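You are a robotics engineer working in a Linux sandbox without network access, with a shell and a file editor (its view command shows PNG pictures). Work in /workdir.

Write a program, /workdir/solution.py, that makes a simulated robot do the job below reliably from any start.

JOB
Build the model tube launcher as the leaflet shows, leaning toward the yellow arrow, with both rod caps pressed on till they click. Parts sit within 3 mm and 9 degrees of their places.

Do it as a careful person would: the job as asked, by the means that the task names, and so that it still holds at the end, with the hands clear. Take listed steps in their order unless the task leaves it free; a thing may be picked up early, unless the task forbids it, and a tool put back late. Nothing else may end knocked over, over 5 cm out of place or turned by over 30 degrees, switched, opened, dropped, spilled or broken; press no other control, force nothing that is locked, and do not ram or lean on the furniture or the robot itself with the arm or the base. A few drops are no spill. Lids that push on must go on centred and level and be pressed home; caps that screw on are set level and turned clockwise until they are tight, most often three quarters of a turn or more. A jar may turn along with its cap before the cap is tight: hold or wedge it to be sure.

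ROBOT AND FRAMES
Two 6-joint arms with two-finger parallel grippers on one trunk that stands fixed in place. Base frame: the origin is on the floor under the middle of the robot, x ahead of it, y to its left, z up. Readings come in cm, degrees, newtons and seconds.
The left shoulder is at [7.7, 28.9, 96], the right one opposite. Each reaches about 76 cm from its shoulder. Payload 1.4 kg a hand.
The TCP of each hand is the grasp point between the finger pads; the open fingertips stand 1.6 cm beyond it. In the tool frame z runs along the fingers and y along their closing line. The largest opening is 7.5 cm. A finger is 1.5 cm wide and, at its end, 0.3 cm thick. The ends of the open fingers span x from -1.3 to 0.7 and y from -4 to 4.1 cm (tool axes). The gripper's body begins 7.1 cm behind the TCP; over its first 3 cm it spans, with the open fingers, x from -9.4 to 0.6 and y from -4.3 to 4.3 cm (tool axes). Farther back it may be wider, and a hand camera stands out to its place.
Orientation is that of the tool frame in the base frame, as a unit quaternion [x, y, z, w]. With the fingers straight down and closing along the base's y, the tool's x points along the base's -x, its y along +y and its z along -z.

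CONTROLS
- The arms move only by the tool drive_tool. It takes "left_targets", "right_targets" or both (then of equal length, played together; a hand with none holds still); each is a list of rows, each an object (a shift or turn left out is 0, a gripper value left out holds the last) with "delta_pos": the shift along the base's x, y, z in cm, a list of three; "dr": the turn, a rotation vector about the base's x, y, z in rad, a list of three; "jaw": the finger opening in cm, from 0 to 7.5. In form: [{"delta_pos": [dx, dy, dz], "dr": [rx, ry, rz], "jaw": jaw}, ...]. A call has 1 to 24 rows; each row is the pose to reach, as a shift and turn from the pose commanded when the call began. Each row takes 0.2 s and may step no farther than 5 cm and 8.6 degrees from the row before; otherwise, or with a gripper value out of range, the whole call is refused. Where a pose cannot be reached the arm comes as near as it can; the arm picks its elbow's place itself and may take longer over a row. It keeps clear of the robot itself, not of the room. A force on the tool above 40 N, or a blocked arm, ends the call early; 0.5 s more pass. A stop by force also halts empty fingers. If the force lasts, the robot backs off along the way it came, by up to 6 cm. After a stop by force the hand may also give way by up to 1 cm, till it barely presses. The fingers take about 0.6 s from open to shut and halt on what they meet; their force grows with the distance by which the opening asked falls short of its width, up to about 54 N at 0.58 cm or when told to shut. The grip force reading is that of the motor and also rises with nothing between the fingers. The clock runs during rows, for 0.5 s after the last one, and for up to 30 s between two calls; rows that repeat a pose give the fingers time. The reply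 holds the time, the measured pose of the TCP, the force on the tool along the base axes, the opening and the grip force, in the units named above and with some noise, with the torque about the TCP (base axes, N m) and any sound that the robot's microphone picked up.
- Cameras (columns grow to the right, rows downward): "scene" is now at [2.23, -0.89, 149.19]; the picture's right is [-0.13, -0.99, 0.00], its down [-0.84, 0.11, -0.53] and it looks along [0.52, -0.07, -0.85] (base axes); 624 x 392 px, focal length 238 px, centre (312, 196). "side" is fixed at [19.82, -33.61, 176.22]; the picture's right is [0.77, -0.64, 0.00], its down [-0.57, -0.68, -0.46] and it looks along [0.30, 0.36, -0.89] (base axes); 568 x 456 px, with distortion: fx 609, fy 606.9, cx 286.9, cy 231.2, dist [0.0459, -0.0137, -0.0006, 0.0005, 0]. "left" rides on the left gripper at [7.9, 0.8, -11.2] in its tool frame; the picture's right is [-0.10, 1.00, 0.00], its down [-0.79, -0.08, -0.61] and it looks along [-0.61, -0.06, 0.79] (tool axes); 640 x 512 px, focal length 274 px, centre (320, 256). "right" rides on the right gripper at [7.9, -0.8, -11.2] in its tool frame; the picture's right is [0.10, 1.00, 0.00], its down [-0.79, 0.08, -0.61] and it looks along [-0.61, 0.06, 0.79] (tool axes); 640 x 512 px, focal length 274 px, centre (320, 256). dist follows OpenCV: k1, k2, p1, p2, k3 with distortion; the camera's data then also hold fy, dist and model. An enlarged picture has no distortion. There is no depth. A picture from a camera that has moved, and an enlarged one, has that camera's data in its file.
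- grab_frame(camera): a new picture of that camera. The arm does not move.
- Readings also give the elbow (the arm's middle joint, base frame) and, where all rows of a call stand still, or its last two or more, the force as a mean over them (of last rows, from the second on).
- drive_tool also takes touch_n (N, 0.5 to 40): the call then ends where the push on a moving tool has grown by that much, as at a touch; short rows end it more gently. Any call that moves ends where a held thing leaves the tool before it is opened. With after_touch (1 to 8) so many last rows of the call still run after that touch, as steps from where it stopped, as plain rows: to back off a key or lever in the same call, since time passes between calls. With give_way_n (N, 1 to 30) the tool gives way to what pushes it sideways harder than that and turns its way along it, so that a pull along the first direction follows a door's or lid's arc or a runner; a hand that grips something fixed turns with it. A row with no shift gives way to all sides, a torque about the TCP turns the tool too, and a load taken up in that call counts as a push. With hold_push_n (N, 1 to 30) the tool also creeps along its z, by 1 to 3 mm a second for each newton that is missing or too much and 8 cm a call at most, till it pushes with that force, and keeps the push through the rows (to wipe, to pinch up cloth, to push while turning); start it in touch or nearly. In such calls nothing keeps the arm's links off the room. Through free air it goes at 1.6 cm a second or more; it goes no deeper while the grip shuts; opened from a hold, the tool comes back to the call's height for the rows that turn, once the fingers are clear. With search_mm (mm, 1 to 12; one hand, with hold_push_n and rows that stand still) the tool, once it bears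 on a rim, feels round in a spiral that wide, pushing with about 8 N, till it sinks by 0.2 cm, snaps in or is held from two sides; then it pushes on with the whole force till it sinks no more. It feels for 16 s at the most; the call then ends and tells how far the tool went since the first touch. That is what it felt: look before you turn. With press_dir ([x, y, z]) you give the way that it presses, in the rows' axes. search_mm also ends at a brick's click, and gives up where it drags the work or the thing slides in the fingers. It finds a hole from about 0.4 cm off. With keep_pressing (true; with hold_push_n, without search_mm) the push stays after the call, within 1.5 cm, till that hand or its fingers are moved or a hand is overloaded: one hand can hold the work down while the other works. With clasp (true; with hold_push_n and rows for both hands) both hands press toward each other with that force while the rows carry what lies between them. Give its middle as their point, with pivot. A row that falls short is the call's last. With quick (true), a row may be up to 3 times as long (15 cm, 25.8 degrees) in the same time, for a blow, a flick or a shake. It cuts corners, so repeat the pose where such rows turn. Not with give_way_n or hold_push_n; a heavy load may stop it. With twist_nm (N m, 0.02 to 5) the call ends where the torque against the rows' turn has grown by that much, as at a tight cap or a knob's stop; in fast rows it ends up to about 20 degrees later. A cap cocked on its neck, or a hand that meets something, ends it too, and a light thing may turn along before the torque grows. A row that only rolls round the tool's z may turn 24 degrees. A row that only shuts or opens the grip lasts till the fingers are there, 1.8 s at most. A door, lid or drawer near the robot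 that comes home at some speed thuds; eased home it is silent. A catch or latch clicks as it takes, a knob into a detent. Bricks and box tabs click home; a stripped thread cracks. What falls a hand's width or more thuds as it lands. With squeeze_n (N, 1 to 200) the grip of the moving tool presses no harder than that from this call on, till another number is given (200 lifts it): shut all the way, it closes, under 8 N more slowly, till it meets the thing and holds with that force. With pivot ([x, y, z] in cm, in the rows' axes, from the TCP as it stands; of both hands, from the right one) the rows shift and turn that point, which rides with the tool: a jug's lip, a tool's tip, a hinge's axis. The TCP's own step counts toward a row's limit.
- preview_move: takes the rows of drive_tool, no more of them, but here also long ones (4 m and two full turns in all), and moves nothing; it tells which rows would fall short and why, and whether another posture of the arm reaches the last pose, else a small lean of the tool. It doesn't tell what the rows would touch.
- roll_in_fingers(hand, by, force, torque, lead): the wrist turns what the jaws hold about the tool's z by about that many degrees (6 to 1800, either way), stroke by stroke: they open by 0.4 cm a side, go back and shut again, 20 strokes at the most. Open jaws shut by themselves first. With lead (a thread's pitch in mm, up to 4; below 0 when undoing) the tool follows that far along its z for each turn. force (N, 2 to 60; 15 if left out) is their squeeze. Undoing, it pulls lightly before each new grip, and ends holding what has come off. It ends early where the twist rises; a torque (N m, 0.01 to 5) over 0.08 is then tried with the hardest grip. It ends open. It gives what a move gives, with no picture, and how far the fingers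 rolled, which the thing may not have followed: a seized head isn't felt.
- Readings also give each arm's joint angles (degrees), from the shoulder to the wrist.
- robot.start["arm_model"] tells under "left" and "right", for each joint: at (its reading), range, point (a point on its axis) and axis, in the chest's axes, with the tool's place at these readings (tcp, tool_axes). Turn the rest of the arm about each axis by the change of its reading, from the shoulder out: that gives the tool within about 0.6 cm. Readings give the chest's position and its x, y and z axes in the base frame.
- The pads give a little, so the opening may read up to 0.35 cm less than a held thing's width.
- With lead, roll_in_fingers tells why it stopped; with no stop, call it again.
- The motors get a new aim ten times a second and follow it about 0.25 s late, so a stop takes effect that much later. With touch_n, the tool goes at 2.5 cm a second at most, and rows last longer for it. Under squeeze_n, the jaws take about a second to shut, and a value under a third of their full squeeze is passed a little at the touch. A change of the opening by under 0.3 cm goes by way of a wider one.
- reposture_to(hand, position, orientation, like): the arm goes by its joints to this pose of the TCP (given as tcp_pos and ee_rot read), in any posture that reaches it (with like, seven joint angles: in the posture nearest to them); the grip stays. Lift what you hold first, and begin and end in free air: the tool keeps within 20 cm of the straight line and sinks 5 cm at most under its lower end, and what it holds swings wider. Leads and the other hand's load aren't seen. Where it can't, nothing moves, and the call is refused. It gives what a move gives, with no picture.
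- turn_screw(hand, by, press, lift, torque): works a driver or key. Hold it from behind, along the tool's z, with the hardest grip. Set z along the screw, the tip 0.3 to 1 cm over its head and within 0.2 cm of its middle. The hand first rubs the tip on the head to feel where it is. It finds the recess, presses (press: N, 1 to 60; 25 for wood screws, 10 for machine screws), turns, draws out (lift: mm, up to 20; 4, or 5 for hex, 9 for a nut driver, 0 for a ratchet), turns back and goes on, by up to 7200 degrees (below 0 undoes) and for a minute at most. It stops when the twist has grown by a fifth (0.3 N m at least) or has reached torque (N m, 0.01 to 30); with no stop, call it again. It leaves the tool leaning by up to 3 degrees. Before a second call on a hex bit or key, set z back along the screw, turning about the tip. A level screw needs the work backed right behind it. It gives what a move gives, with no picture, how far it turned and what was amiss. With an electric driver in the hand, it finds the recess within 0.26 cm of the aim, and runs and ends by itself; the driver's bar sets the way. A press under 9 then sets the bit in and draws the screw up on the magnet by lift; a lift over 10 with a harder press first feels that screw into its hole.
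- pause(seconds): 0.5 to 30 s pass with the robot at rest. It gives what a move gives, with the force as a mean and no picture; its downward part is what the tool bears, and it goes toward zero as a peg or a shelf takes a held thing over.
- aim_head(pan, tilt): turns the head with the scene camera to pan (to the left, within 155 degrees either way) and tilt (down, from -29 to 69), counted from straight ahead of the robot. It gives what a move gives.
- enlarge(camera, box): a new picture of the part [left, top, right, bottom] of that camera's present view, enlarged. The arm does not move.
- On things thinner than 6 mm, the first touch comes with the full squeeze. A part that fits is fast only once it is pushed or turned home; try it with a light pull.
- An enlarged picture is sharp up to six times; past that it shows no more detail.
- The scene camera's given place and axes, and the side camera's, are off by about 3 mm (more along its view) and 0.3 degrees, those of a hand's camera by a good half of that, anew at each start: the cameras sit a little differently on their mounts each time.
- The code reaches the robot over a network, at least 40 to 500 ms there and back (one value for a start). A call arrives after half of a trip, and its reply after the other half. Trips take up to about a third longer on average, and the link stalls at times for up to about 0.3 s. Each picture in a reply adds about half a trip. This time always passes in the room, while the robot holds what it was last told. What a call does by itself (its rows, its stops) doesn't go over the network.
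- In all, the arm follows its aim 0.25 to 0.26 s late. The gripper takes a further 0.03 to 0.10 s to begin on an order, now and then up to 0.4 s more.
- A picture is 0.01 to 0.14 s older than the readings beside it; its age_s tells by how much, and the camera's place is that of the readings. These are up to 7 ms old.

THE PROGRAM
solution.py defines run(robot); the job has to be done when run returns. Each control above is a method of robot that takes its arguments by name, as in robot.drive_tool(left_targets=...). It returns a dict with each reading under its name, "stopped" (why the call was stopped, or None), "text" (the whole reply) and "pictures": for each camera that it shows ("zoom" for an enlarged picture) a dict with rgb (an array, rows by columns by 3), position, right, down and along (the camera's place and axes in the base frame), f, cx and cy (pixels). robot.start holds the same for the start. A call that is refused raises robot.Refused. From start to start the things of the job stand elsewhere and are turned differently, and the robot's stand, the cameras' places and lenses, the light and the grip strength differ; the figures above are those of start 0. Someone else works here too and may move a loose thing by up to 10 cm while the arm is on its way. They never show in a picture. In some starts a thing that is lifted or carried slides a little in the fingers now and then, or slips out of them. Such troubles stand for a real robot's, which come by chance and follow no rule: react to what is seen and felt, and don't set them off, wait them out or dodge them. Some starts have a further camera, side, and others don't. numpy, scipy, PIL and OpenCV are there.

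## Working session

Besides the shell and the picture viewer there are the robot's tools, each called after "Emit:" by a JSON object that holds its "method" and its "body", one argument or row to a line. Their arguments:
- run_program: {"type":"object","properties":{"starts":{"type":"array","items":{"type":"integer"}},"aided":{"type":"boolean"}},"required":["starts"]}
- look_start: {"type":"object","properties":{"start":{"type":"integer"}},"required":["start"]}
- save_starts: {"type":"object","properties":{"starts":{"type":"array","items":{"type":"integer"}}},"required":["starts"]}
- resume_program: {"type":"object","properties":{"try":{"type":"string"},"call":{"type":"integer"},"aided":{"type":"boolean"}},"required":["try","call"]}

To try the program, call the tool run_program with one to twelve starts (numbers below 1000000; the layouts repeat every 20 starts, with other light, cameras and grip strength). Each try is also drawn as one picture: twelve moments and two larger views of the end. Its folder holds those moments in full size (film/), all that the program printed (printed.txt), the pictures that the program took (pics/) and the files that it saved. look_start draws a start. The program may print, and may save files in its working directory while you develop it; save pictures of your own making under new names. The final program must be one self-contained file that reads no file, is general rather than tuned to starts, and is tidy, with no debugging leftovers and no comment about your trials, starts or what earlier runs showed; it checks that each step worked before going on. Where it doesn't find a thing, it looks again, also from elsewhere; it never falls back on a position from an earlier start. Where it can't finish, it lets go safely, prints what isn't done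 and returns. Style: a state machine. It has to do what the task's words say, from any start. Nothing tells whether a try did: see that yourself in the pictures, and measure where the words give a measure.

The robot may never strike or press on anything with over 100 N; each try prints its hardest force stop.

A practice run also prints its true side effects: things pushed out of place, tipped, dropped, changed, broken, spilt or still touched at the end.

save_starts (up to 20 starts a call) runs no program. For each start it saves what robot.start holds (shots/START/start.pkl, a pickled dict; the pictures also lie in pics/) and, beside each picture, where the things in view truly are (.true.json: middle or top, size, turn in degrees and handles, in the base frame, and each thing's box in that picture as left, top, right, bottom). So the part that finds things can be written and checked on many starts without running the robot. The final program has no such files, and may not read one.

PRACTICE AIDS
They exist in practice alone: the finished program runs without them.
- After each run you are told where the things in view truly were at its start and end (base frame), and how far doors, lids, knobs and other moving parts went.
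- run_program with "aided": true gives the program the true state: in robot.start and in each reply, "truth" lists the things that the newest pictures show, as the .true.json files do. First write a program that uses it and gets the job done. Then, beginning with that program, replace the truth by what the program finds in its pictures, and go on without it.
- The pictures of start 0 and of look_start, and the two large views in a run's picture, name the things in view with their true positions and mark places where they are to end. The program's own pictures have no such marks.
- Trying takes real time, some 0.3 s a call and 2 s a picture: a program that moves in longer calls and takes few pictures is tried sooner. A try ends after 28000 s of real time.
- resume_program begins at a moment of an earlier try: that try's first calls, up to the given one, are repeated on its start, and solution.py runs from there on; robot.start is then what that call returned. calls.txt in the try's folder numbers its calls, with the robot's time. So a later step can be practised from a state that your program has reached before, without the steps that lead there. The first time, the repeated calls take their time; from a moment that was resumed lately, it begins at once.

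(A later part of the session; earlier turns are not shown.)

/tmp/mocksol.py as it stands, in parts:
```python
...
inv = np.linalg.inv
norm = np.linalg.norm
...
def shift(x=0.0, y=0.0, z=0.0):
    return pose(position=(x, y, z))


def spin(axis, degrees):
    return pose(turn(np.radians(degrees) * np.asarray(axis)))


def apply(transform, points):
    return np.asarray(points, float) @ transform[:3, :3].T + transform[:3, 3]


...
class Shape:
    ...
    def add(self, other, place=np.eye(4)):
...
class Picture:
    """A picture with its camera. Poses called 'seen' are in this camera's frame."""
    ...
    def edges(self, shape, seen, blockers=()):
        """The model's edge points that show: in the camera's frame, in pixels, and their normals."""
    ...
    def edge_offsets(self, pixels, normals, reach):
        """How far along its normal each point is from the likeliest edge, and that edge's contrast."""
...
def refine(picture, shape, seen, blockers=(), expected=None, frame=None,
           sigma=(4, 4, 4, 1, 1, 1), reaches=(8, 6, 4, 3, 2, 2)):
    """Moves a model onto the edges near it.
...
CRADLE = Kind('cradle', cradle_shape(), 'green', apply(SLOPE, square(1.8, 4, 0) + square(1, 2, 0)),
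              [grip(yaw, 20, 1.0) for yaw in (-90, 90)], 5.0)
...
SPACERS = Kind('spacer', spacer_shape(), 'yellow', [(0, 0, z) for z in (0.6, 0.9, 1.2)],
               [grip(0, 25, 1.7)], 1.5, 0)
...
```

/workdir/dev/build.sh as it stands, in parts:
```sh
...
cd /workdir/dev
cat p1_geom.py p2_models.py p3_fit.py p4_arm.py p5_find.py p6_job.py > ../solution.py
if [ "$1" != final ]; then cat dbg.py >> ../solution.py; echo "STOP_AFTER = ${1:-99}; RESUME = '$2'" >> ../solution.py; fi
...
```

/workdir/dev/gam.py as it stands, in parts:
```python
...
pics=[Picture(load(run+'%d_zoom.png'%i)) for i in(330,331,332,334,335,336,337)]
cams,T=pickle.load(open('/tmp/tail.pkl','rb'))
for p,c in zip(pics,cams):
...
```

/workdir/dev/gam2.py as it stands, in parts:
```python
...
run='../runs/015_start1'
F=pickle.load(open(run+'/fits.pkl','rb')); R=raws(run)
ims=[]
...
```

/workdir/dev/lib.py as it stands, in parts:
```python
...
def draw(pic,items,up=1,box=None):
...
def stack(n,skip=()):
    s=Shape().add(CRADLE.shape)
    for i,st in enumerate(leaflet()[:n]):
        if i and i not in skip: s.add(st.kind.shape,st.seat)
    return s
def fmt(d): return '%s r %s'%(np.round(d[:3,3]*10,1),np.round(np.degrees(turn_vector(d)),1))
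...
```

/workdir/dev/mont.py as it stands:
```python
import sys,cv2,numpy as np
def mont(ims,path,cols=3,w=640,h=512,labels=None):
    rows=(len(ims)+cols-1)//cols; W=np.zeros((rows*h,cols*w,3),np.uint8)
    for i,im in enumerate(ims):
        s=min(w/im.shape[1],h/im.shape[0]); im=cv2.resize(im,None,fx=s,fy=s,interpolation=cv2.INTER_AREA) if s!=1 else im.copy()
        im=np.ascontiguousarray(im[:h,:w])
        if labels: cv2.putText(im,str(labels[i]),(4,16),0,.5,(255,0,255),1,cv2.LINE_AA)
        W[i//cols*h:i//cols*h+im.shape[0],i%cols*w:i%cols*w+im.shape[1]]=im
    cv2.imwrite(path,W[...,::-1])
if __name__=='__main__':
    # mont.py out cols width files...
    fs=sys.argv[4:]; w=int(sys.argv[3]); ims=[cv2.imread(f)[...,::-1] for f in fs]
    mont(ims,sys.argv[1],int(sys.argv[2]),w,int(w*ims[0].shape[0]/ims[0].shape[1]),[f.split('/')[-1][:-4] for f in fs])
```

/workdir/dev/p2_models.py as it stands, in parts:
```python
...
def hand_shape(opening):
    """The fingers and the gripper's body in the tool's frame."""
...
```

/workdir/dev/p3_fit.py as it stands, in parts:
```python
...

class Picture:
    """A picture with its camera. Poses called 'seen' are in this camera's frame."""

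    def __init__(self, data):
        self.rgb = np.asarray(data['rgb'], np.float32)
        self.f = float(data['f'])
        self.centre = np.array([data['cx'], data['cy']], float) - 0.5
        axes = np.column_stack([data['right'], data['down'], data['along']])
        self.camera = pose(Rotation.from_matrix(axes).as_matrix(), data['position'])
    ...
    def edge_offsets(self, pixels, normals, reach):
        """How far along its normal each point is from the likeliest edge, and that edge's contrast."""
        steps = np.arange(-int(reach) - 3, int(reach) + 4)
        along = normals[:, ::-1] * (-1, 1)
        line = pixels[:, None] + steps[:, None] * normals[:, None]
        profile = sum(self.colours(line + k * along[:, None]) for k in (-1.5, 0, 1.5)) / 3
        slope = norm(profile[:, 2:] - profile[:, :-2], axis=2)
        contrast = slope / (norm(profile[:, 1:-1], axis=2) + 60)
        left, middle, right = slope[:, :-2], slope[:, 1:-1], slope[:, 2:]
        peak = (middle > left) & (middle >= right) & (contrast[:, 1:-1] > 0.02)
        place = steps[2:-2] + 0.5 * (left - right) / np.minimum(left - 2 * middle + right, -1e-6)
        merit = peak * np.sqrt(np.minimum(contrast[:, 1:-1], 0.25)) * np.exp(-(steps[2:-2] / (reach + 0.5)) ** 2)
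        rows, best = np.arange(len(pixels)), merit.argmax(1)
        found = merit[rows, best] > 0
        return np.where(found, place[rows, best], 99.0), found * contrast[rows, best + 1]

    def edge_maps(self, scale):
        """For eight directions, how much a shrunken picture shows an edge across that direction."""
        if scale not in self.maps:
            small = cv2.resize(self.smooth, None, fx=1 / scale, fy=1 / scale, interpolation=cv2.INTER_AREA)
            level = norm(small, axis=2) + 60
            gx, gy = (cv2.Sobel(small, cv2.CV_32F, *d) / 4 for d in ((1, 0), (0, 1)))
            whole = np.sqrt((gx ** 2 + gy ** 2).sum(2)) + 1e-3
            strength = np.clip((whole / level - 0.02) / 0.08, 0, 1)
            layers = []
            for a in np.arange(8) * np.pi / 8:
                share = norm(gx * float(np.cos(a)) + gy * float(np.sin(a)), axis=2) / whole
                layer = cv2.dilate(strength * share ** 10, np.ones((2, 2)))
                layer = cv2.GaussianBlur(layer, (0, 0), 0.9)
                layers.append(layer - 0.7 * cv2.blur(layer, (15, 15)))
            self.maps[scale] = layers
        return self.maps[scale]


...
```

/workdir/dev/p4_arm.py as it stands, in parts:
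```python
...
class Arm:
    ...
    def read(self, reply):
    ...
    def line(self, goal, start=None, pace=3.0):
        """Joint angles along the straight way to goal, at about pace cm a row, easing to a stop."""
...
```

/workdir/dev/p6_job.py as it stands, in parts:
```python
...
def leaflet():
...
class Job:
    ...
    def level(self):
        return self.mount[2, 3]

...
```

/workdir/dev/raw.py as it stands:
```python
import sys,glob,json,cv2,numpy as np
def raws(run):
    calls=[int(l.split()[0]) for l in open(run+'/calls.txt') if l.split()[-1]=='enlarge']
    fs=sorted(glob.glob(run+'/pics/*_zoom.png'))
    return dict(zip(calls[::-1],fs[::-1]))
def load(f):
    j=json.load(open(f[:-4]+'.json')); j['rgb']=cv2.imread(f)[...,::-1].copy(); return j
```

View /workdir/pics/m0.png

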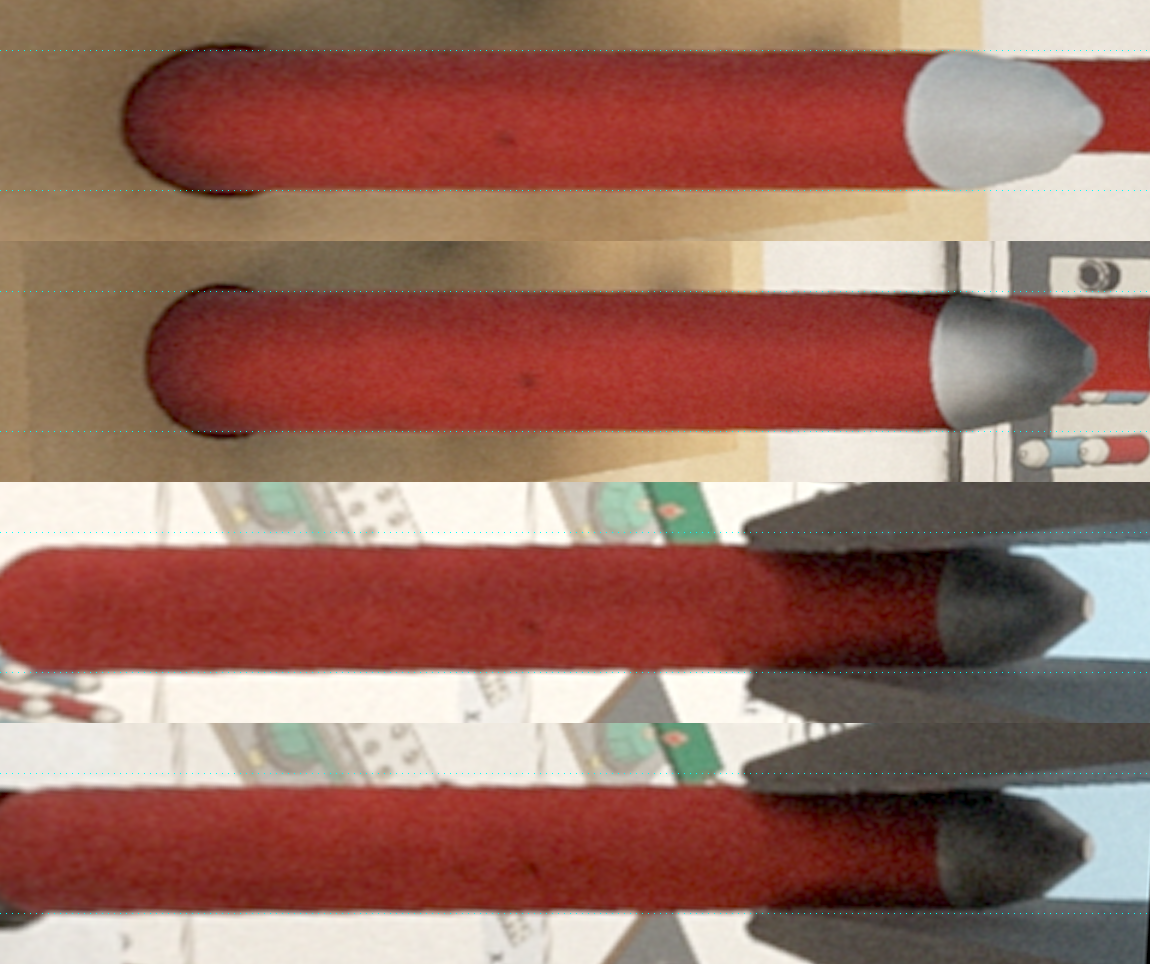

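```bash
cd /workdir/dev; cat > gam3.py <<'E'
from lib import *
def test(d,sh,seen,bl=()):
    out=[]
    for g in(1,1.6,2.2,3,4):
        p=Picture(d); lin=(p.rgb/255)**g
        sm=cv2.GaussianBlur(lin,(0,0),.8)
        s=refine(p,sh,seen,bl).seen
        pts,px,n=p.edges(sh,s,bl); o,c=p.edge_offsets(px,n,2)
        ok=(abs(o)<2)&(c>.1); pts,px,n,o=pts[ok],px[ok],n[ok],o[ok]
        st=np.arange(-3,3.01,.5); line=px[:,None]+(o[:,None,None]+st[:,None])*n[:,None]
        pr=cv2.remap(sm,line.astype(np.float32),None,cv2.INTER_LINEAR).sum(2); a,b=pr[:,0],pr[:,-1]
        t=((pr-a[:,None])/(b-a+1e-9)[:,None]); pos=o+3-np.trapezoid(t,st)
        good=(abs(pos-o)<2)&(np.maximum(a,b)>1.5**g*np.minimum(a,b)); pol=np.sign(b-a)
        pull=np.column_stack([n,-(n*pts[:,:2]).sum(1)/pts[:,2]])*p.f/pts[:,2:]; pl=pull@s[:3,:3]
        J=np.column_stack([np.cross(apply(inv(s),pts),pl),pl,pol])[good]; y=pos[good]; w=np.ones(len(y))
        for _ in range(5): x=np.linalg.lstsq(J*w[:,None],y*w,rcond=None)[0]; w=1/(1+((y-J@x)/.8)**2)
        out.append('g%.1f b %.2f sd %.2f'%(g,x[-1],1.48*np.median(abs(y-J@x))))
    print('f %.0f'%p.f,' | '.join(out))
run='../runs/014_start1'; F=pickle.load(open(run+'/fits.pkl','rb')); R=raws(run)
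seen=set()
for f in F:
    if f['n']>900 and (f['built'],f['state'][:3]) not in seen and f['state'][:3] in('aim','che') and f['built'] in(2,3,4,5):
        seen.add((f['built'],f['state'][:3])); print(f['call'],f['side'],end=' '); test(load(R[f['call']]),stack(f['built']),f['seen'],[(hand_shape(2.5),inv(f['eye']),.3)])
cams,T=pickle.load(open('/tmp/tail.pkl','rb'))
for i,c in zip((330,331,332,334,335,336),cams): print(i,end=' '); test(load('../runs/015_start1/pics/%d_zoom.png'%i),stack(6),c@shift(48.5,3,79.3)@spin(Z,2))
E
python3 gam3.py
```

```text
126 right f 642 g1.0 b -0.38 sd 0.68 | g1.6 b -0.26 sd 0.66 | g2.2 b -0.19 sd 0.63 | g3.0 b -0.11 sd 0.62 | g4.0 b -0.03 sd 0.64
150 right f 693 g1.0 b -0.20 sd 0.56 | g1.6 b -0.04 sd 0.52 | g2.2 b 0.08 sd 0.49 | g3.0 b 0.20 sd 0.48 | g4.0 b 0.31 sd 0.49
165 left f 462 g1.0 b 0.10 sd 0.54 | g1.6 b 0.16 sd 0.52 | g2.2 b 0.22 sd 0.49 | g3.0 b 0.25 sd 0.48 | g4.0 b 0.33 sd 0.46
190 left f 533 g1.0 b 0.13 sd 0.83 | g1.6 b 0.33 sd 0.89 | g2.2 b 0.43 sd 0.80 | g3.0 b 0.50 sd 0.79 | g4.0 b 0.60 sd 0.71
206 right f 608 g1.0 b -0.22 sd 0.56 | g1.6 b -0.03 sd 0.53 | g2.2 b 0.11 sd 0.54 | g3.0 b 0.24 sd 0.57 | g4.0 b 0.36 sd 0.53
224 right f 622 g1.0 b -0.26 sd 0.55 | g1.6 b -0.07 sd 0.55 | g2.2 b 0.06 sd 0.53 | g3.0 b 0.19 sd 0.53 | g4.0 b 0.30 sd 0.53
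330 f 648 g1.0 b -0.33 sd 0.60 | g1.6 b -0.19 sd 0.53 | g2.2 b -0.08 sd 0.50 | g3.0 b 0.02 sd 0.49 | g4.0 b 0.10 sd 0.52
331 f 1046 g1.0 b -0.03 sd 0.58 | g1.6 b 0.09 sd 0.56 | g2.2 b 0.17 sd 0.54 | g3.0 b 0.25 sd 0.52 | g4.0 b 0.31 sd 0.55
332 f 1643 g1.0 b -0.18 sd 0.34 | g1.6 b -0.07 sd 0.31 | g2.2 b 0.02 sd 0.30 | g3.0 b 0.12 sd 0.30 | g4.0 b 0.20 sd 0.31
334 f 734 g1.0 b -0.34 sd 0.35 | g1.6 b -0.20 sd 0.33 | g2.2 b -0.11 sd 0.32 | g3.0 b -0.01 sd 0.33 | g4.0 b 0.07 sd 0.35
335 f 1158 g1.0 b -0.28 sd 0.20 | g1.6 b -0.16 sd 0.21 | g2.2 b -0.06 sd 0.20 | g3.0 b 0.03 sd 0.22 | g4.0 b 0.11 sd 0.21
336 f 1643 g1.0 b -0.10 sd 0.29 | g1.6 b 0.02 sd 0.29 | g2.2 b 0.10 sd 0.32 | g3.0 b 0.20 sd 0.32 | g4.0 b 0.28 sd 0.31
```

```bash
cd /workdir; python3 - <<'E'
import pickle,collections
L=[l.split() for l in open('runs/014_start1/calls.txt')]
t=0;D={}
for l in L:
    if not l[0].isdigit(): continue
    D[int(l[0])]=(float(l[1])-t,l[-1]); t=float(l[1])
log={r['call']:r['state'] for r in pickle.load(open('runs/014_start1/log.pkl','rb'))}
S=collections.defaultdict(list); st=''
for c,(d,k) in D.items():
    st=log.get(c,st).split(' ')[0]; S[st,k].append(d)
for k,v in S.items(): print(k,len(v),'%.1f mean %.2f'%(sum(v),sum(v)/len(v)))
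r=pickle.load(open('runs/014_start1/log.pkl','rb'))
for x in r:
    if x['call'] in(219,221): print(x['r']['text'], list(x['r']))
E
sed -n '1,/choose rod cap/p' runs/014_start1/log.txt | cut -c1-150 | grep -v '^#[0-9]* \(close\|release\|check\|approach\)'
```

```text
('', 'drive_tool') 1 3.6 mean 3.60
('find_mount', 'drive_tool') 3 24.2 mean 8.07
('find_mount', 'aim_head') 1 1.3 mean 1.30
('find_mount', 'grab_frame') 1 0.3 mean 0.30
('find_mount', 'enlarge') 3 4.5 mean 1.50
('calibrate', 'drive_tool') 6 26.8 mean 4.47
('calibrate', 'enlarge') 2 0.4 mean 0.20
('approach', 'drive_tool') 32 78.3 mean 2.45
('approach', 'enlarge') 16 4.5 mean 0.28
('close', 'drive_tool') 19 42.3 mean 2.23
('carry', 'drive_tool') 8 36.4 mean 4.55
('carry', 'enlarge') 8 2.3 mean 0.29
('aim', 'drive_tool') 92 154.3 mean 1.68
('aim', 'enlarge') 34 9.4 mean 0.28
('enter', 'drive_tool') 55 151.1 mean 2.75
('enter', 'enlarge') 51 14.6 mean 0.29
('release', 'drive_tool') 20 61.1 mean 3.05
('release', 'enlarge') 7 1.8 mean 0.26
('choose', 'drive_tool') 6 25.1 mean 4.18
('press', 'drive_tool') 7 19.0 mean 2.71
('press', 'enlarge') 5 1.3 mean 0.26
clock: 419.4
left_tcp_pos: [25.35, 44.7, 101.91]
left_ee_rot: [-0.032, 0.999, -0.026, 0.016]
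left_ft_force: [-1.0, -0.6, -0.1]
left_mean force: [0.1, 0.14, -0.24]
left_moment: [0.04, 0.0, 0.0]
left_opening: 7.0
left_grasp_force: 0.1
left_joint angles: [-34.4, 2.5, 0.0, 92.9, 84.7, 86.4, -30.8]
left_elbow: [8.58, 31.8, 122.4]
right_tcp_pos: [45.08, 9.46, 87.73]
right_ee_rot: [0.015, 0.904, 0.015, 0.428]
right_ft_force: [-2.9, 2.2, 11.1]
right_mean force: [-3.54, 2.47, 11.93]
right_moment: [-0.16, -0.06, -0.05]
right_opening: 1.46
right_grasp_force: 55.4
right_joint angles: [53.4, 43.4, 0.0, 77.9, 22.0, 127.8, 42.4]
right_elbow: [18.0, -13.79, 115.19]
right joints allow a turn about the tool's z of: [70.0, -160.0]
chest position: [-0.02, -0.0, 95.99]
chest axes: [[1.0, 0.0, 0.0002], [0.0, 1.0, 0.0], [-0.0002, 0.0, 1.0]]
head pan, tilt: [0.0, 52.0]
heard: snap ['stopped', 'text', 'clock', 'left_tcp_pos', 'left_ee_rot', 'left_ft_force', 'left_mean force', 'left_moment', 'left_opening', 'left_grasp_force', 'left_joint angles', 'left_elbow', 'right_tcp_pos', 'right_ee_rot', 'right_ft_force', 'right_mean force', 'right_moment', 'right_opening', 'right_grasp_force', 'right_joint angles', 'right_elbow', "right joints allow a turn about the tool's z of", 'chest position', 'chest axes', 'head pan, tilt', 'heard']
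clock: 422.3
left_tcp_pos: [25.35, 44.71, 101.92]
left_ee_rot: [-0.032, 0.999, -0.027, 0.017]
left_ft_force: [0.0, -0.7, -0.1]
left_mean force: [0.23, 0.04, -0.22]
left_moment: [-0.03, -0.03, 0.01]
left_opening: 7.0
left_grasp_force: 0.1
left_joint angles: [-34.4, 2.5, 0.0, 92.9, 84.7, 86.4, -30.8]
left_elbow: [8.58, 31.8, 122.4]
right_tcp_pos: [45.19, 9.54, 88.18]
right_ee_rot: [0.019, 0.901, 0.017, 0.433]
right_ft_force: [-1.6, -0.5, 2.0]
right_mean force: [-1.59, -0.45, 3.7]
right_moment: [-0.07, 0.04, -0.09]
right_opening: 1.46
right_grasp_force: 54.6
right_joint angles: [53.5, 43.1, 0.0, 77.6, 21.9, 128.2, 42.5]
right_elbow: [17.9, -13.9, 115.3]
right joints allow a turn about the tool's z of: [70.0, -160.0]
chest position: [-0.01, -0.0, 95.99]
chest axes: [[1.0, 0.0, 0.0001], [0.0, 1.0, 0.0], [-0.0001, 0.0, 1.0]]
head pan, tilt: [0.0, 52.0] ['stopped', 'text', 'clock', 'left_tcp_pos', 'left_ee_rot', 'left_ft_force', 'left_mean force', 'left_moment', 'left_opening', 'left_grasp_force', 'left_joint angles', 'left_elbow', 'right_tcp_pos', 'right_ee_rot', 'right_ft_force', 'right_mean force', 'right_moment', 'right_opening', 'right_grasp_force', 'right_joint angles', 'right_elbow', "right joints allow a turn about the tool's z of", 'chest position', 'chest axes', 'head pan, tilt']
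#0 find_mount 
#6 survey 
#8 calibrate 
#16 choose cradle 
  #19 see -8.1 3.5 -45.8 r -0.1 -0.2 -0.5  (0.96/349 3.5 -6.0 4.5 r 0.4 0.0 -0.2)
  #21 see -4.5 4.7 -11.0 r -0.4 0.1 0.4  (0.98/317 -0.2 -0.2 -1.1 r 0.0 0.1 0)
#26 carry open 4.96
  #29 obs 1.0 4.2 33.1 r 0 1.4 -0.8  (0.96/285 -0.7 1.6 -8.7 r 0.1 2.0 -0.9) (0.99/136 -1.4 -2.5 2.5 r 0.0 0.3 -0.2)
#29 aim 
  #31 obs 0.7 -0.2 24.0 r 0.4 0.2 0  (0.96/285 0 0 0 r 0.0 0 0.0) (1.00/145 1.1 -0.5 1.2 r -0.1 -0.1 0.0)
  #38 obs -0.3 -1.1 17.5 r -0.1 -0.2 -0.1  (0.95/282 0 0 0.0 r 0 -0.1 0) (0.99/139 -0.7 -0.5 -0.5 r -0.1 0.2 0)
#38 enter 
  #40 obs -0.5 -0.2 7.1 r 0.0 -0.3 -0.1  (0.96/283 -0.1 0 0.0 r 0 0.0 0) (0.94/149 1.1 2.0 2.9 r 0.0 0.0 0.2)
  #42 obs -0.2 -0.2 1.1 r 0.1 -0.2 0  (0.95/282 0 0 0.0 r 0.0 0 0.0) (0.93/157 -0.1 0.4 -3.9 r 0.1 0.2 0.0)
CHECK cradle 0.9538043478260869 [-0.01 -0.02  0.04] [ 0.04 -0.04 -0.09]
#45 choose breech plate 
  #48 see -7.7 -2.8 -28.7 r 0 -0.4 0.3  (0.97/315 2.4 -2.3 0.9 r 0.4 0.3 -0.1)
  #50 see -1.5 -0.1 -8.5 r -0.1 0 -0.2  (0.94/307 0.6 -0.6 0.2 r 0.1 0 0)
#53 carry open 5.51
  #55 obs 1.9 -2.8 95.0 r -0.1 0.2 -0.7  (0.98/294 0.1 -0.5 -0.2 r 0.0 -0.2 -0.2) (0.92/190 -1.4 2.9 -1.9 r -0.5 -0.2 0.0)
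#55 aim 
  #59 obs -2.1 -0.4 73.5 r -0.1 -0.2 -0.2  (0.95/286 0 0 0.1 r 0 0.0 0.0) (0.97/156 1.2 0.8 -3.1 r 0.2 0.5 0.2)
  #64 obs -0.5 -0.7 63.5 r -0.1 0.1 0.2  (0.96/288 0 0 0.0 r 0.0 0 0.0) (0.97/140 0.9 0.7 1.0 r 0.2 -0.1 0.1)
#64 enter 
  #66 obs 0.6 0.7 56.4 r -0.1 -0.1 0.2  (0.98/295 -0.1 0 0 r 0.0 0.0 -0.1) (0.95/123 -0.3 -0.4 -0.5 r 0.0 0.1 0.0)
  #68 obs -0.5 0.5 41.0 r 0.2 0.2 0.1  (0.98/279 0 0 0.0 r 0 0.0 0.0) (0.92/143 0.1 -0.4 0 r -0.1 -0.1 0.0)
  #70 obs -0.4 0.7 24.7 r 0.0 0.0 0.1  (0.97/276 0 0 0.0 r 0.0 0 0.0) (0.87/143 -0.4 -0.3 0.4 r 0 0.0 0)
  #72 obs -0.4 0.8 9.6 r -0.3 -0.1 0.1  (0.98/274 0 0 0 r 0.0 0 0.0) (0.96/156 0.4 -0.6 0.2 r 0.1 0.0 0.2)
  #74 obs -0.2 0.6 -0.2 r 0.2 -0.3 0.0  (0.96/260 0 0 0.0 r 0.0 0 0.0) (0.96/135 0.9 0.1 1.0 r -0.1 0.3 0.1)
CHECK breech plate 0.9872611464968153 [-0.04  0.07  0.03] [-0.04 -0.28  0.05]
#77 choose spacer 
  #82 see -14.5 -2.3 -39.6 r -0.1 -0.4 0.1  (0.98/103 3.4 2.1 -1.4 r 0 0.0 0.0)
  #84 see -4.8 0.8 -9.5 r -0.3 -0.3 0.1  (0.97/102 -0.8 0.3 -0.9 r 0.0 0.1 0)
#87 carry open 1.39
  #89 obs -1.1 -4.2 76.4 r -0.8 1.4 0.8  (0.97/67 0.3 0.1 -0.4 r 0.1 0.5 0.0) (0.72/430 -0.1 4.7 1.3 r 1.0 -0.2 -0.1)
#89 aim 
  #91 obs -0.5 1.8 60.6 r 0.2 0.4 0.3  (0.99/68 -0.1 0 0 r 0 0.1 0) (0.68/413 1.1 -2.2 -1.1 r -0.2 0.1 -0.2)
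  #95 obs -0.3 -2.0 51.5 r -0.3 -0.1 0.1  (0.97/67 -0.2 0 0.1 r 0 -0.2 0) (0.71/413 -0.6 2.2 0.7 r 0.1 -0.2 0)
  #97 obs 0.4 -1.1 51.7 r 0 -0.3 -0.2  (0.96/66 0 0 0 r 0.0 0.0 0.0) (0.69/404 -0.6 1.1 0.1 r 0.1 0.1 0.2)
#97 enter 
  #99 obs -1.0 0.6 47.5 r 3.3 -0.5 0.7  (0.97/67 -0.2 0 0.1 r 0 0.0 0) (0.70/403 1.1 -2.7 -0.1 r -2.2 0.2 -2.1)
  #101 obs -0.6 0.7 47.4 r 1.7 -2.0 2.1  (0.99/68 0.1 0 -0.1 r -0.1 0.1 0) (0.74/426 -0.2 0 0.3 r 0 1.7 -2.2)
  #103 obs 2.4 0 39.3 r -1.3 0.8 -0.5  (1.00/69 0.3 0 -0.1 r -0.1 0.1 0.0) (0.71/406 0.2 -0.2 -0.4 r 0.9 -0.7 1.2)
  #105 obs 1.3 -0.3 20.5 r -1.4 1.4 -1.8  (0.96/66 -0.3 0 0.2 r 0.2 0.0 0) (0.71/391 0.5 0.6 1.3 r 0.4 -1.1 2.2)
  #107 obs 0.6 0 3.9 r -0.3 0.8 -1.5  (0.94/49 -0.4 0 0.1 r 0.1 0.4 0.0) (0.71/384 0.2 0.4 0 r -0.2 -0.3 1.2)
  #109 obs 1.0 0.2 -0.2 r 0.8 -0.6 -0.1  (1.00/26 0.1 0 0 r 0.0 -0.2 0.0) (0.73/399 -0.2 0 -0.1 r -0.7 0.2 -0.4)
CHECK spacer 0.9456521739130435 [ 0.04 -0.09 -0.00] [-0.08 -0.24 -0.00]
#112 choose spacer 
  #115 see -11.6 1.6 -39.1 r 0.2 0.1 0.5  (0.96/99 3.8 -0.4 -2.2 r -0.2 0.1 0)
  #117 see -4.1 0.9 -9.6 r 0 -0.1 0.2  (0.99/103 -0.2 0.5 -0.6 r 0.0 0.1 0)
#122 carry open 1.39
  #124 obs -2.6 -0.2 80.4 r 0.6 0.9 0.9  (0.96/64 0.2 0.1 0.5 r 0.2 0.4 0) (0.62/382 1.8 -1.6 -1.5 r -0.4 0.4 -0.2)
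#124 aim 
  #126 obs 1.1 1.8 59.9 r 0.2 0.2 0.3  (0.94/63 -0.1 0 0.1 r 0.0 0 0.0) (0.60/409 1.9 -2.1 -1.7 r -0.2 -0.2 -0.4)
  #131 obs 0.1 -1.8 51.1 r -0.6 0.1 -0.2  (0.99/66 -0.1 0 0.0 r -0.1 0.2 0) (0.63/415 -0.3 2.0 0.6 r 0.2 -0.2 0.2)
  #133 obs -0.1 0.3 51.1 r 0.1 0.1 -0.1  (0.99/66 -0.1 0 0.1 r 0.1 -0.2 0.0) (0.61/403 0 0.2 0 r 0.0 0.0 0.1)
#133 enter 
  #135 obs -2.3 0.1 48.5 r -1.3 0.1 -1.7  (0.99/66 0.1 0 -0.1 r 0 0.0 0) (0.61/377 1.4 -0.7 -1.3 r 0.1 0.1 2.0)
  #137 obs -2.2 0.5 48.4 r -3.4 -0.8 -2.1  (0.97/65 0 0 0.0 r 0 0 0) (0.61/381 0.1 -0.2 -0.3 r 0.8 0.8 3.1)
  #139 obs -1.2 0.9 48.2 r -4.4 -2.0 -1.1  (1.00/64 0.1 0 0 r 0.0 0.2 0.0) (0.62/390 1.0 0.2 1.8 r 1.6 1.9 2.6)
  #141 obs 1.4 0.2 36.6 r 3.3 1.8 4.1  (1.00/67 -0.1 0 0.0 r -0.1 0.2 0.0) (0.77/519 -0.6 -2.4 0.4 r -1.1 -0.4 -4.1)
  #143 obs 1.5 -0.2 20.6 r 0.5 0.8 2.3  (0.97/62 0 0 0 r -0.1 0 0.0) (0.74/425 -2.3 3.5 -0.2 r 0.8 -0.3 -1.6)
  #145 obs 0.4 0.3 4.4 r 1.8 2.3 -0.1  (0.90/47 -0.4 -0.1 0.1 r 0.0 0.4 0.0) (0.71/404 -0.8 -0.3 -2.0 r -1.8 -1.8 -0.2)
  #147 obs 1.0 0.5 -0.4 r 0.7 -0.2 -0.1  (0.96/27 0.2 0 0 r 0.2 -0.3 0.0) (0.76/467 -0.6 0.4 -0.1 r -0.1 -0.1 -0.1)
CHECK spacer 0.9864864864864865 [ 0.12  0.06 -0.10] [ 0.18 -0.14 -0.00]
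#150 choose guide plate 
  #155 see -3.7 -0.7 -29.2 r -0.4 0.2 -0.6  (1.00/322 0.6 -1.8 -1.7 r 0.3 0.4 -0.3)
  #157 see -2.1 -0.4 -9.8 r -0.4 0.1 0  (1.00/321 0.3 -0.5 0.4 r 0 0 0)
#161 carry open 5.51
  #163 obs -1.2 5.9 52.4 r -0.1 0.4 -1.2  (0.96/289 0.1 0 0.4 r -0.1 -0.5 0.2) (0.83/204 -3.1 -3.3 -2.8 r -0.4 0.2 0.8)
#163 aim 
  #165 obs -1.0 -1.8 33.4 r -0.3 0.1 -0.2  (0.95/286 0 0 0.0 r 0.1 0.1 0.0) (0.83/202 1.3 1.7 -0.3 r 0.0 0.0 0.2)
  #172 obs -0.2 1.4 24.7 r -0.1 0.1 0.0  (0.95/284 0 0 0 r 0.0 0 0) (0.88/174 -0.3 -1.5 0.6 r 0.0 -0.1 -0.1)
  #178 obs 1.1 0.3 24.9 r -0.3 -0.2 0.2  (0.96/289 0 0 0 r 0 0 0.0) (0.87/178 -1.1 -0.7 -0.3 r -0.1 0.2 -0.2)
  #181 obs 0.4 0.8 25.0 r -0.2 0 0.1  (0.95/285 0 0 0.0 r 0.0 0.0 0) (0.88/178 -0.1 -0.6 0 r -0.1 0.0 0.0)
#181 enter 
  #183 obs -0.2 -0.2 19.5 r -0.3 -0.1 -0.1  (0.96/289 0 0 0 r 0.0 0 0.0) (0.88/171 1.8 2.0 -0.5 r 0.4 -0.1 0.2)
  #185 obs 0 -0.3 12.3 r 0.3 0.3 -0.1  (0.96/287 0 0 0.0 r 0.0 0 0.0) (0.94/162 0.2 -0.3 1.0 r -0.3 -0.4 -0.3)
  #187 obs -0.3 -0.4 0.3 r 0 -1.0 0.1  (0.97/267 0 0 0.0 r 0 -0.1 0.0) (0.84/173 -1.0 -0.4 -0.7 r 0.1 1.0 0.1)
CHECK guide plate 0.9712460063897763 [-0.04 -0.03  0.02] [-0.02 -0.73  0.07]
#190 choose rod cap 
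```

```bash
cd /workdir/dev; python3 - <<'E'
s=open('p3_fit.py').read()
old=s[s.index("        slope = norm(profile[:, 2:]"):s.index("    def edge_maps")]
new='''        level = norm(profile, axis=2)
        slope = norm(profile[:, 2:] - profile[:, :-2], axis=2)
        contrast = slope / (level[:, 1:-1] + 60)
        left, middle, right = slope[:, :-2], slope[:, 1:-1], slope[:, 2:]
        peak = (middle > left) & (middle >= right) & (contrast[:, 1:-1] > 0.02)
        place = steps[2:-2] + 0.5 * (left - right) / np.minimum(left - 2 * middle + right, -1e-6)
        place += GLARE * (level[:, 4:] - level[:, :-4]) / (level[:, 4:] + level[:, :-4] + 10)
        merit = peak * np.sqrt(np.minimum(contrast[:, 1:-1], 0.25)) * np.exp(-(steps[2:-2] / (reach + 0.5)) ** 2)
        rows, best = np.arange(len(pixels)), merit.argmax(1)
        found = merit[rows, best] > 0
        return np.where(found, place[rows, best], 99.0), found * contrast[rows, best + 1]

'''
s=s.replace(old,new).replace("class Picture:","GLARE = 0.55  # px by which a blurred edge seems to lie toward its dark side\n\n\nclass Picture:")
open('p3_fit.py','w').write(s)
E
cat > ov.py <<'E'
from lib import *
run='../runs/014_start1'; F=pickle.load(open(run+'/fits.pkl','rb')); R=raws(run)
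ims=[]
for c in (91,133):
    a,b=[f for f in F if f['call']==c]; p=Picture(load(R[c])); hb=(hand_shape(1.39),inv(a['eye']),.12); sh=stack(b['built'])
    bl=[hb,(SPACERS.shape,a['seen'],.08)]
    f=refine(p,sh,b['seen'],bl); print(f.share,fmt(inv(b['seen'])@f.seen))
    ims.append(draw(p,[(sh,f.seen,bl),(SPACERS.shape,a['seen'],[hb])],2.5)[:1000])
cv2.imwrite('../pics/m0.png',np.vstack(ims)[...,::-1])
E
python3 ov.py
```

```text
0.7041322314049587 [-0.2  0.1  0.1] r [0.  0.1 0.1]
0.6534954407294833 [ 0.1  0.  -0. ] r [ 0.  -0.   0.2]
```

View /workdir/pics/m0.png

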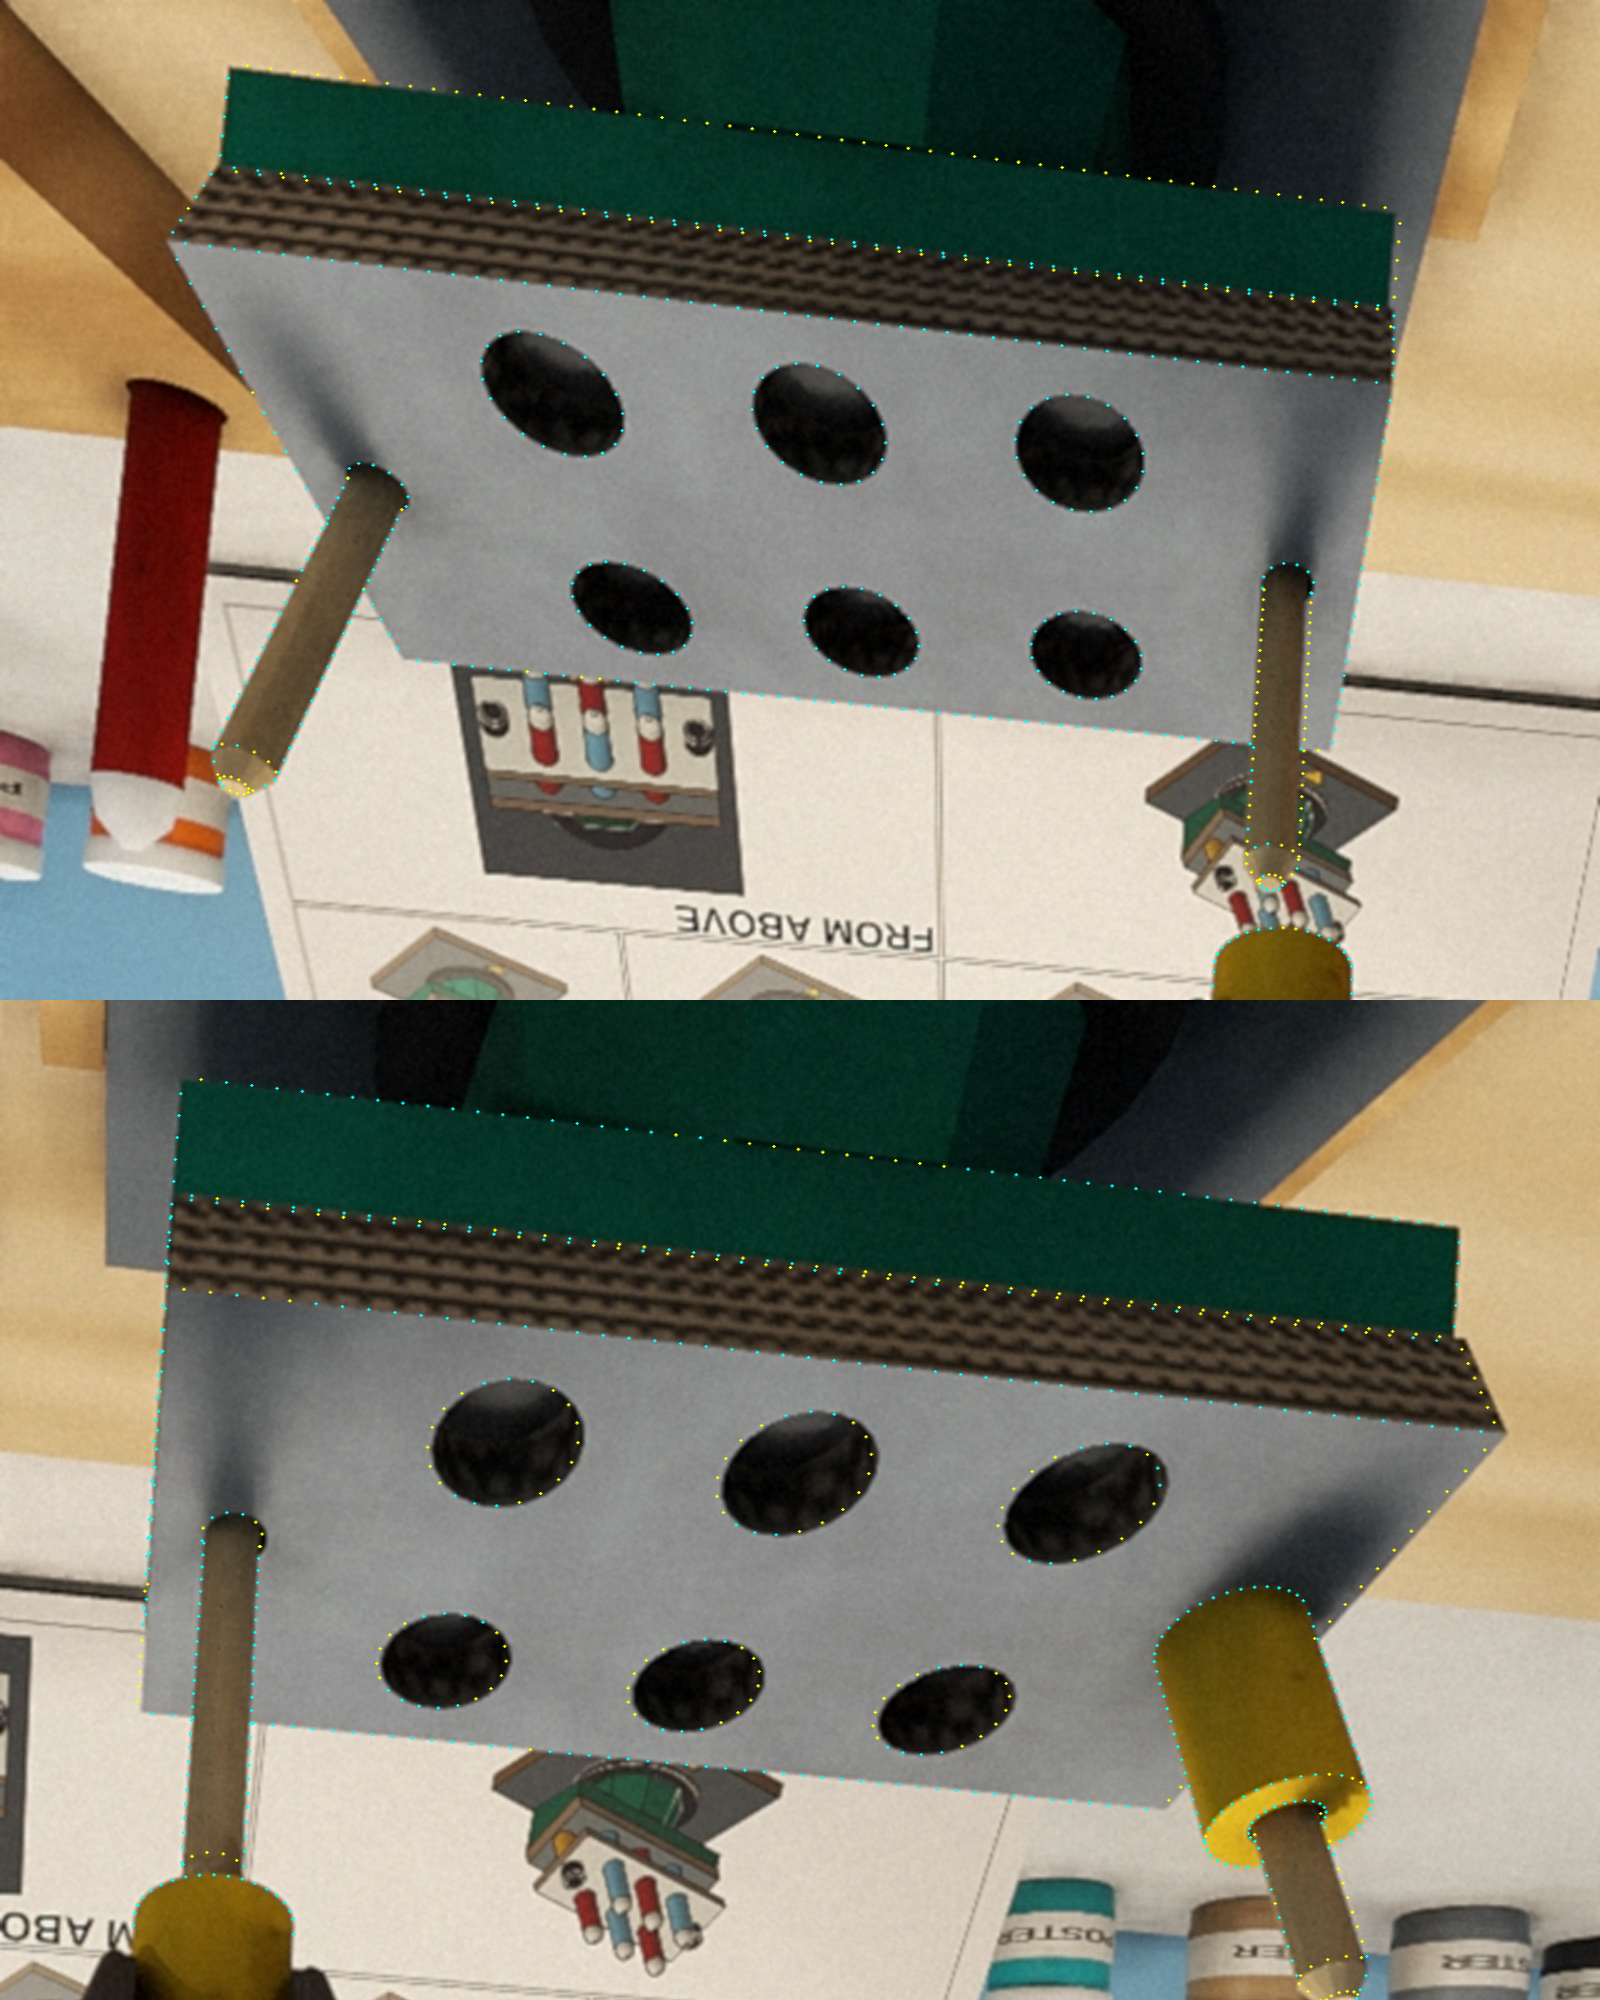

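```bash
cd /workdir/dev; cat > bias.py <<'E'
import lib
from lib import *
run='../runs/014_start1'; F=pickle.load(open(run+'/fits.pkl','rb')); R=raws(run); L=leaflet()
for c in (97,99,101,103,105,107,109,133,135,139,141,143,145,147,208,212,214,218,247,249,251,253):
    a,b=[f for f in F if f['call']==c]; st=L[a['built']]; hb=(hand_shape(st.kind.width-.11),inv(a['eye']),.12); sh=stack(b['built']); out=[]
    for g in(0,.55,1.1):
        lib.GLARE=g; p=Picture(load(R[c]))
        h=refine(p,st.kind.shape,a['seen'],[hb,(sh,b['seen'],.05)],sigma=(3,3,.05,.5,.5,.5),reaches=(3,2,2,2))
        bl=[hb,(st.kind.shape,h.seen,.08)]; f=refine(p,sh,b['seen'],bl,reaches=(3,2,2))
        out.append(str(np.round((inv(f.seen@st.seat)@h.seen)[:3,3]*10,1)))
        if g==.55:
            k=refine(p,CRADLE.shape,f.seen,bl+[(s.kind.shape,f.seen@s.seat,0.03) for s in L[1:a['built']]],sigma=(.4,.4,.4,.06,.06,.03),reaches=(3,2,2))
            out.append('rods %s %.2f'%(np.round((inv(k.seen@st.seat)@h.seen)[:3,3]*10,1),k.share)); out.append('hand %s sp %.2f'%(np.round(apply(a['eye']@h.seen,(0,0,1))*10,1),10*h.spread[3]))
    print(c,' '.join(out))
E
python3 bias.py
```

```text
97 [ 0.4 -1.1 51.7] [-0.1 -1.2 51.9] rods [-0.8 -0.7 51.9] 0.97 hand [ 0.7  0.  16.2] sp 0.58 [-0.5 -1.1 52. ]
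99 [-1.   0.6 47.6] [-1.5  0.5 47.8] rods [-2.1  1.  47.7] 0.99 hand [ 0.8  0.  16. ] sp 0.60 [-1.9  0.6 47.9]
101 [-0.6  0.6 47.3] [-1.1  0.5 47.6] rods [-1.7  1.1 47.5] 0.97 hand [ 0.8  0.  16. ] sp 0.59 [-1.5  0.6 47.8]
103 [ 2.4 -0.  39.2] [ 1.8 -0.1 39.6] rods [ 1.3  0.4 39.5] 0.95 hand [ 0.7  0.  16.2] sp 0.60 [ 1.4 -0.1 39.8]
105 [ 1.3 -0.3 20.5] [ 0.8 -0.4 20.8] rods [ 0.4  0.  20.7] 0.94 hand [ 0.8  0.  16. ] sp 0.57 [ 0.5 -0.4 21. ]
107 [ 0.6 -0.   3.9] [ 0.5 -0.1  4.1] rods [0.3 0.1 4. ] 0.90 hand [ 0.8  0.  16. ] sp 0.76 [ 0.4 -0.2  4.2]
109 [ 1.2  0.2 -0.3] [ 1.1  0.1 -0.1] rods [ 0.9  0.4 -0.2] 0.87 hand [ 0.7  0.  16.2] sp 2.54 [ 0.8 -0.1  0. ]
133 [-0.2  0.3 51.3] [-0.8  0.4 51.7] rods [-1.1  0.4 51.4] 0.87 hand [ 0.4  0.  15.3] sp 0.51 [-1.1  0.4 51.8]
135 [-2.3  0.2 48.5] [-3.   0.3 49. ] rods [-3.1  0.5 48.8] 0.81 hand [ 0.4  0.  15.3] sp 0.52 [-3.4  0.4 49.2]
139 [-1.4  1.  48.3] [-2.1  1.1 48.6] rods [-2.1  1.2 48.4] 0.83 hand [ 0.4  0.  15.4] sp 0.53 [-2.5  1.2 48.8]
141 [ 1.5  0.2 36.5] [ 0.9  0.1 37. ] rods [ 0.6  0.1 36.8] 0.90 hand [ 0.5 -0.  15.3] sp 0.49 [ 0.3  0.  37.5]
143 [ 1.5 -0.2 20.6] [ 0.8 -0.2 21.3] rods [ 0.7 -0.2 20.8] 0.90 hand [ 0.4  0.  15.4] sp 0.52 [-0.1 -0.2 22. ]
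145 [0.4 0.3 4.4] [0.4 0.3 4.5] rods [-0.1  0.3  4.7] 0.86 hand [ 0.4 -0.  15.4] sp 0.68 [0.4 0.4 4.6]
147 [ 0.9  0.4 -0.4] [ 1.3  0.5 -0.5] rods [ 0.8  0.4 -0.3] 0.85 hand [ 0.1  0.  15.7] sp 2.77 [ 1.4  0.6 -0.5]
208 [-0.9 -0.7 15.1] [-1.9 -0.8 15.6] rods [-2.8 -1.2 15.8] 0.91 hand [-2.3  0.  12. ] sp 0.75 [-2.7 -0.8 15.9]
212 [1.1 0.2 3.7] [0.3 0.1 4.2] rods [-0.3 -0.2  4.4] 0.94 hand [-2.2  0.  11.8] sp 0.94 [-0.4 -0.   4.6]
214 [1.2 0.6 1.4] [0.4 0.5 1.8] rods [-0.   0.2  2. ] 0.94 hand [-2.1  0.  11.7] sp 0.84 [-0.5  0.3  2.3]
218 [0.8 0.2 1.1] [-0.   0.1  1.5] rods [-0.5 -0.3  1.7] 0.93 hand [-2.   0.  11.5] sp 0.87 [-0.8 -0.1  1.9]
247 [ 0.2 -0.7 15.7] [-0.7 -0.7 16.3] rods [-1.3 -0.6 16.4] 0.94 hand [-1.3  0.  11.8] sp 0.71 [-1.6 -0.7 16.6]
249 [0.9 0.8 8. ] [-0.   0.8  8.5] rods [-0.5  0.7  8.6] 1.00 hand [-1.3  0.  11.8] sp 0.74 [-0.8  0.7  8.9]
251 [1.3 0.  2.4] [0.7 0.  2.8] rods [ 0.2 -0.2  2.8] 1.00 hand [-1.  -0.  11.4] sp 0.76 [ 0.1 -0.   3.1]
253 [1.8 0.1 1.1] [1.1 0.1 1.5] rods [0.8 0.1 1.5] 1.00 hand [-1.  -0.  11.4] sp 0.76 [0.6 0.1 1.7]
```

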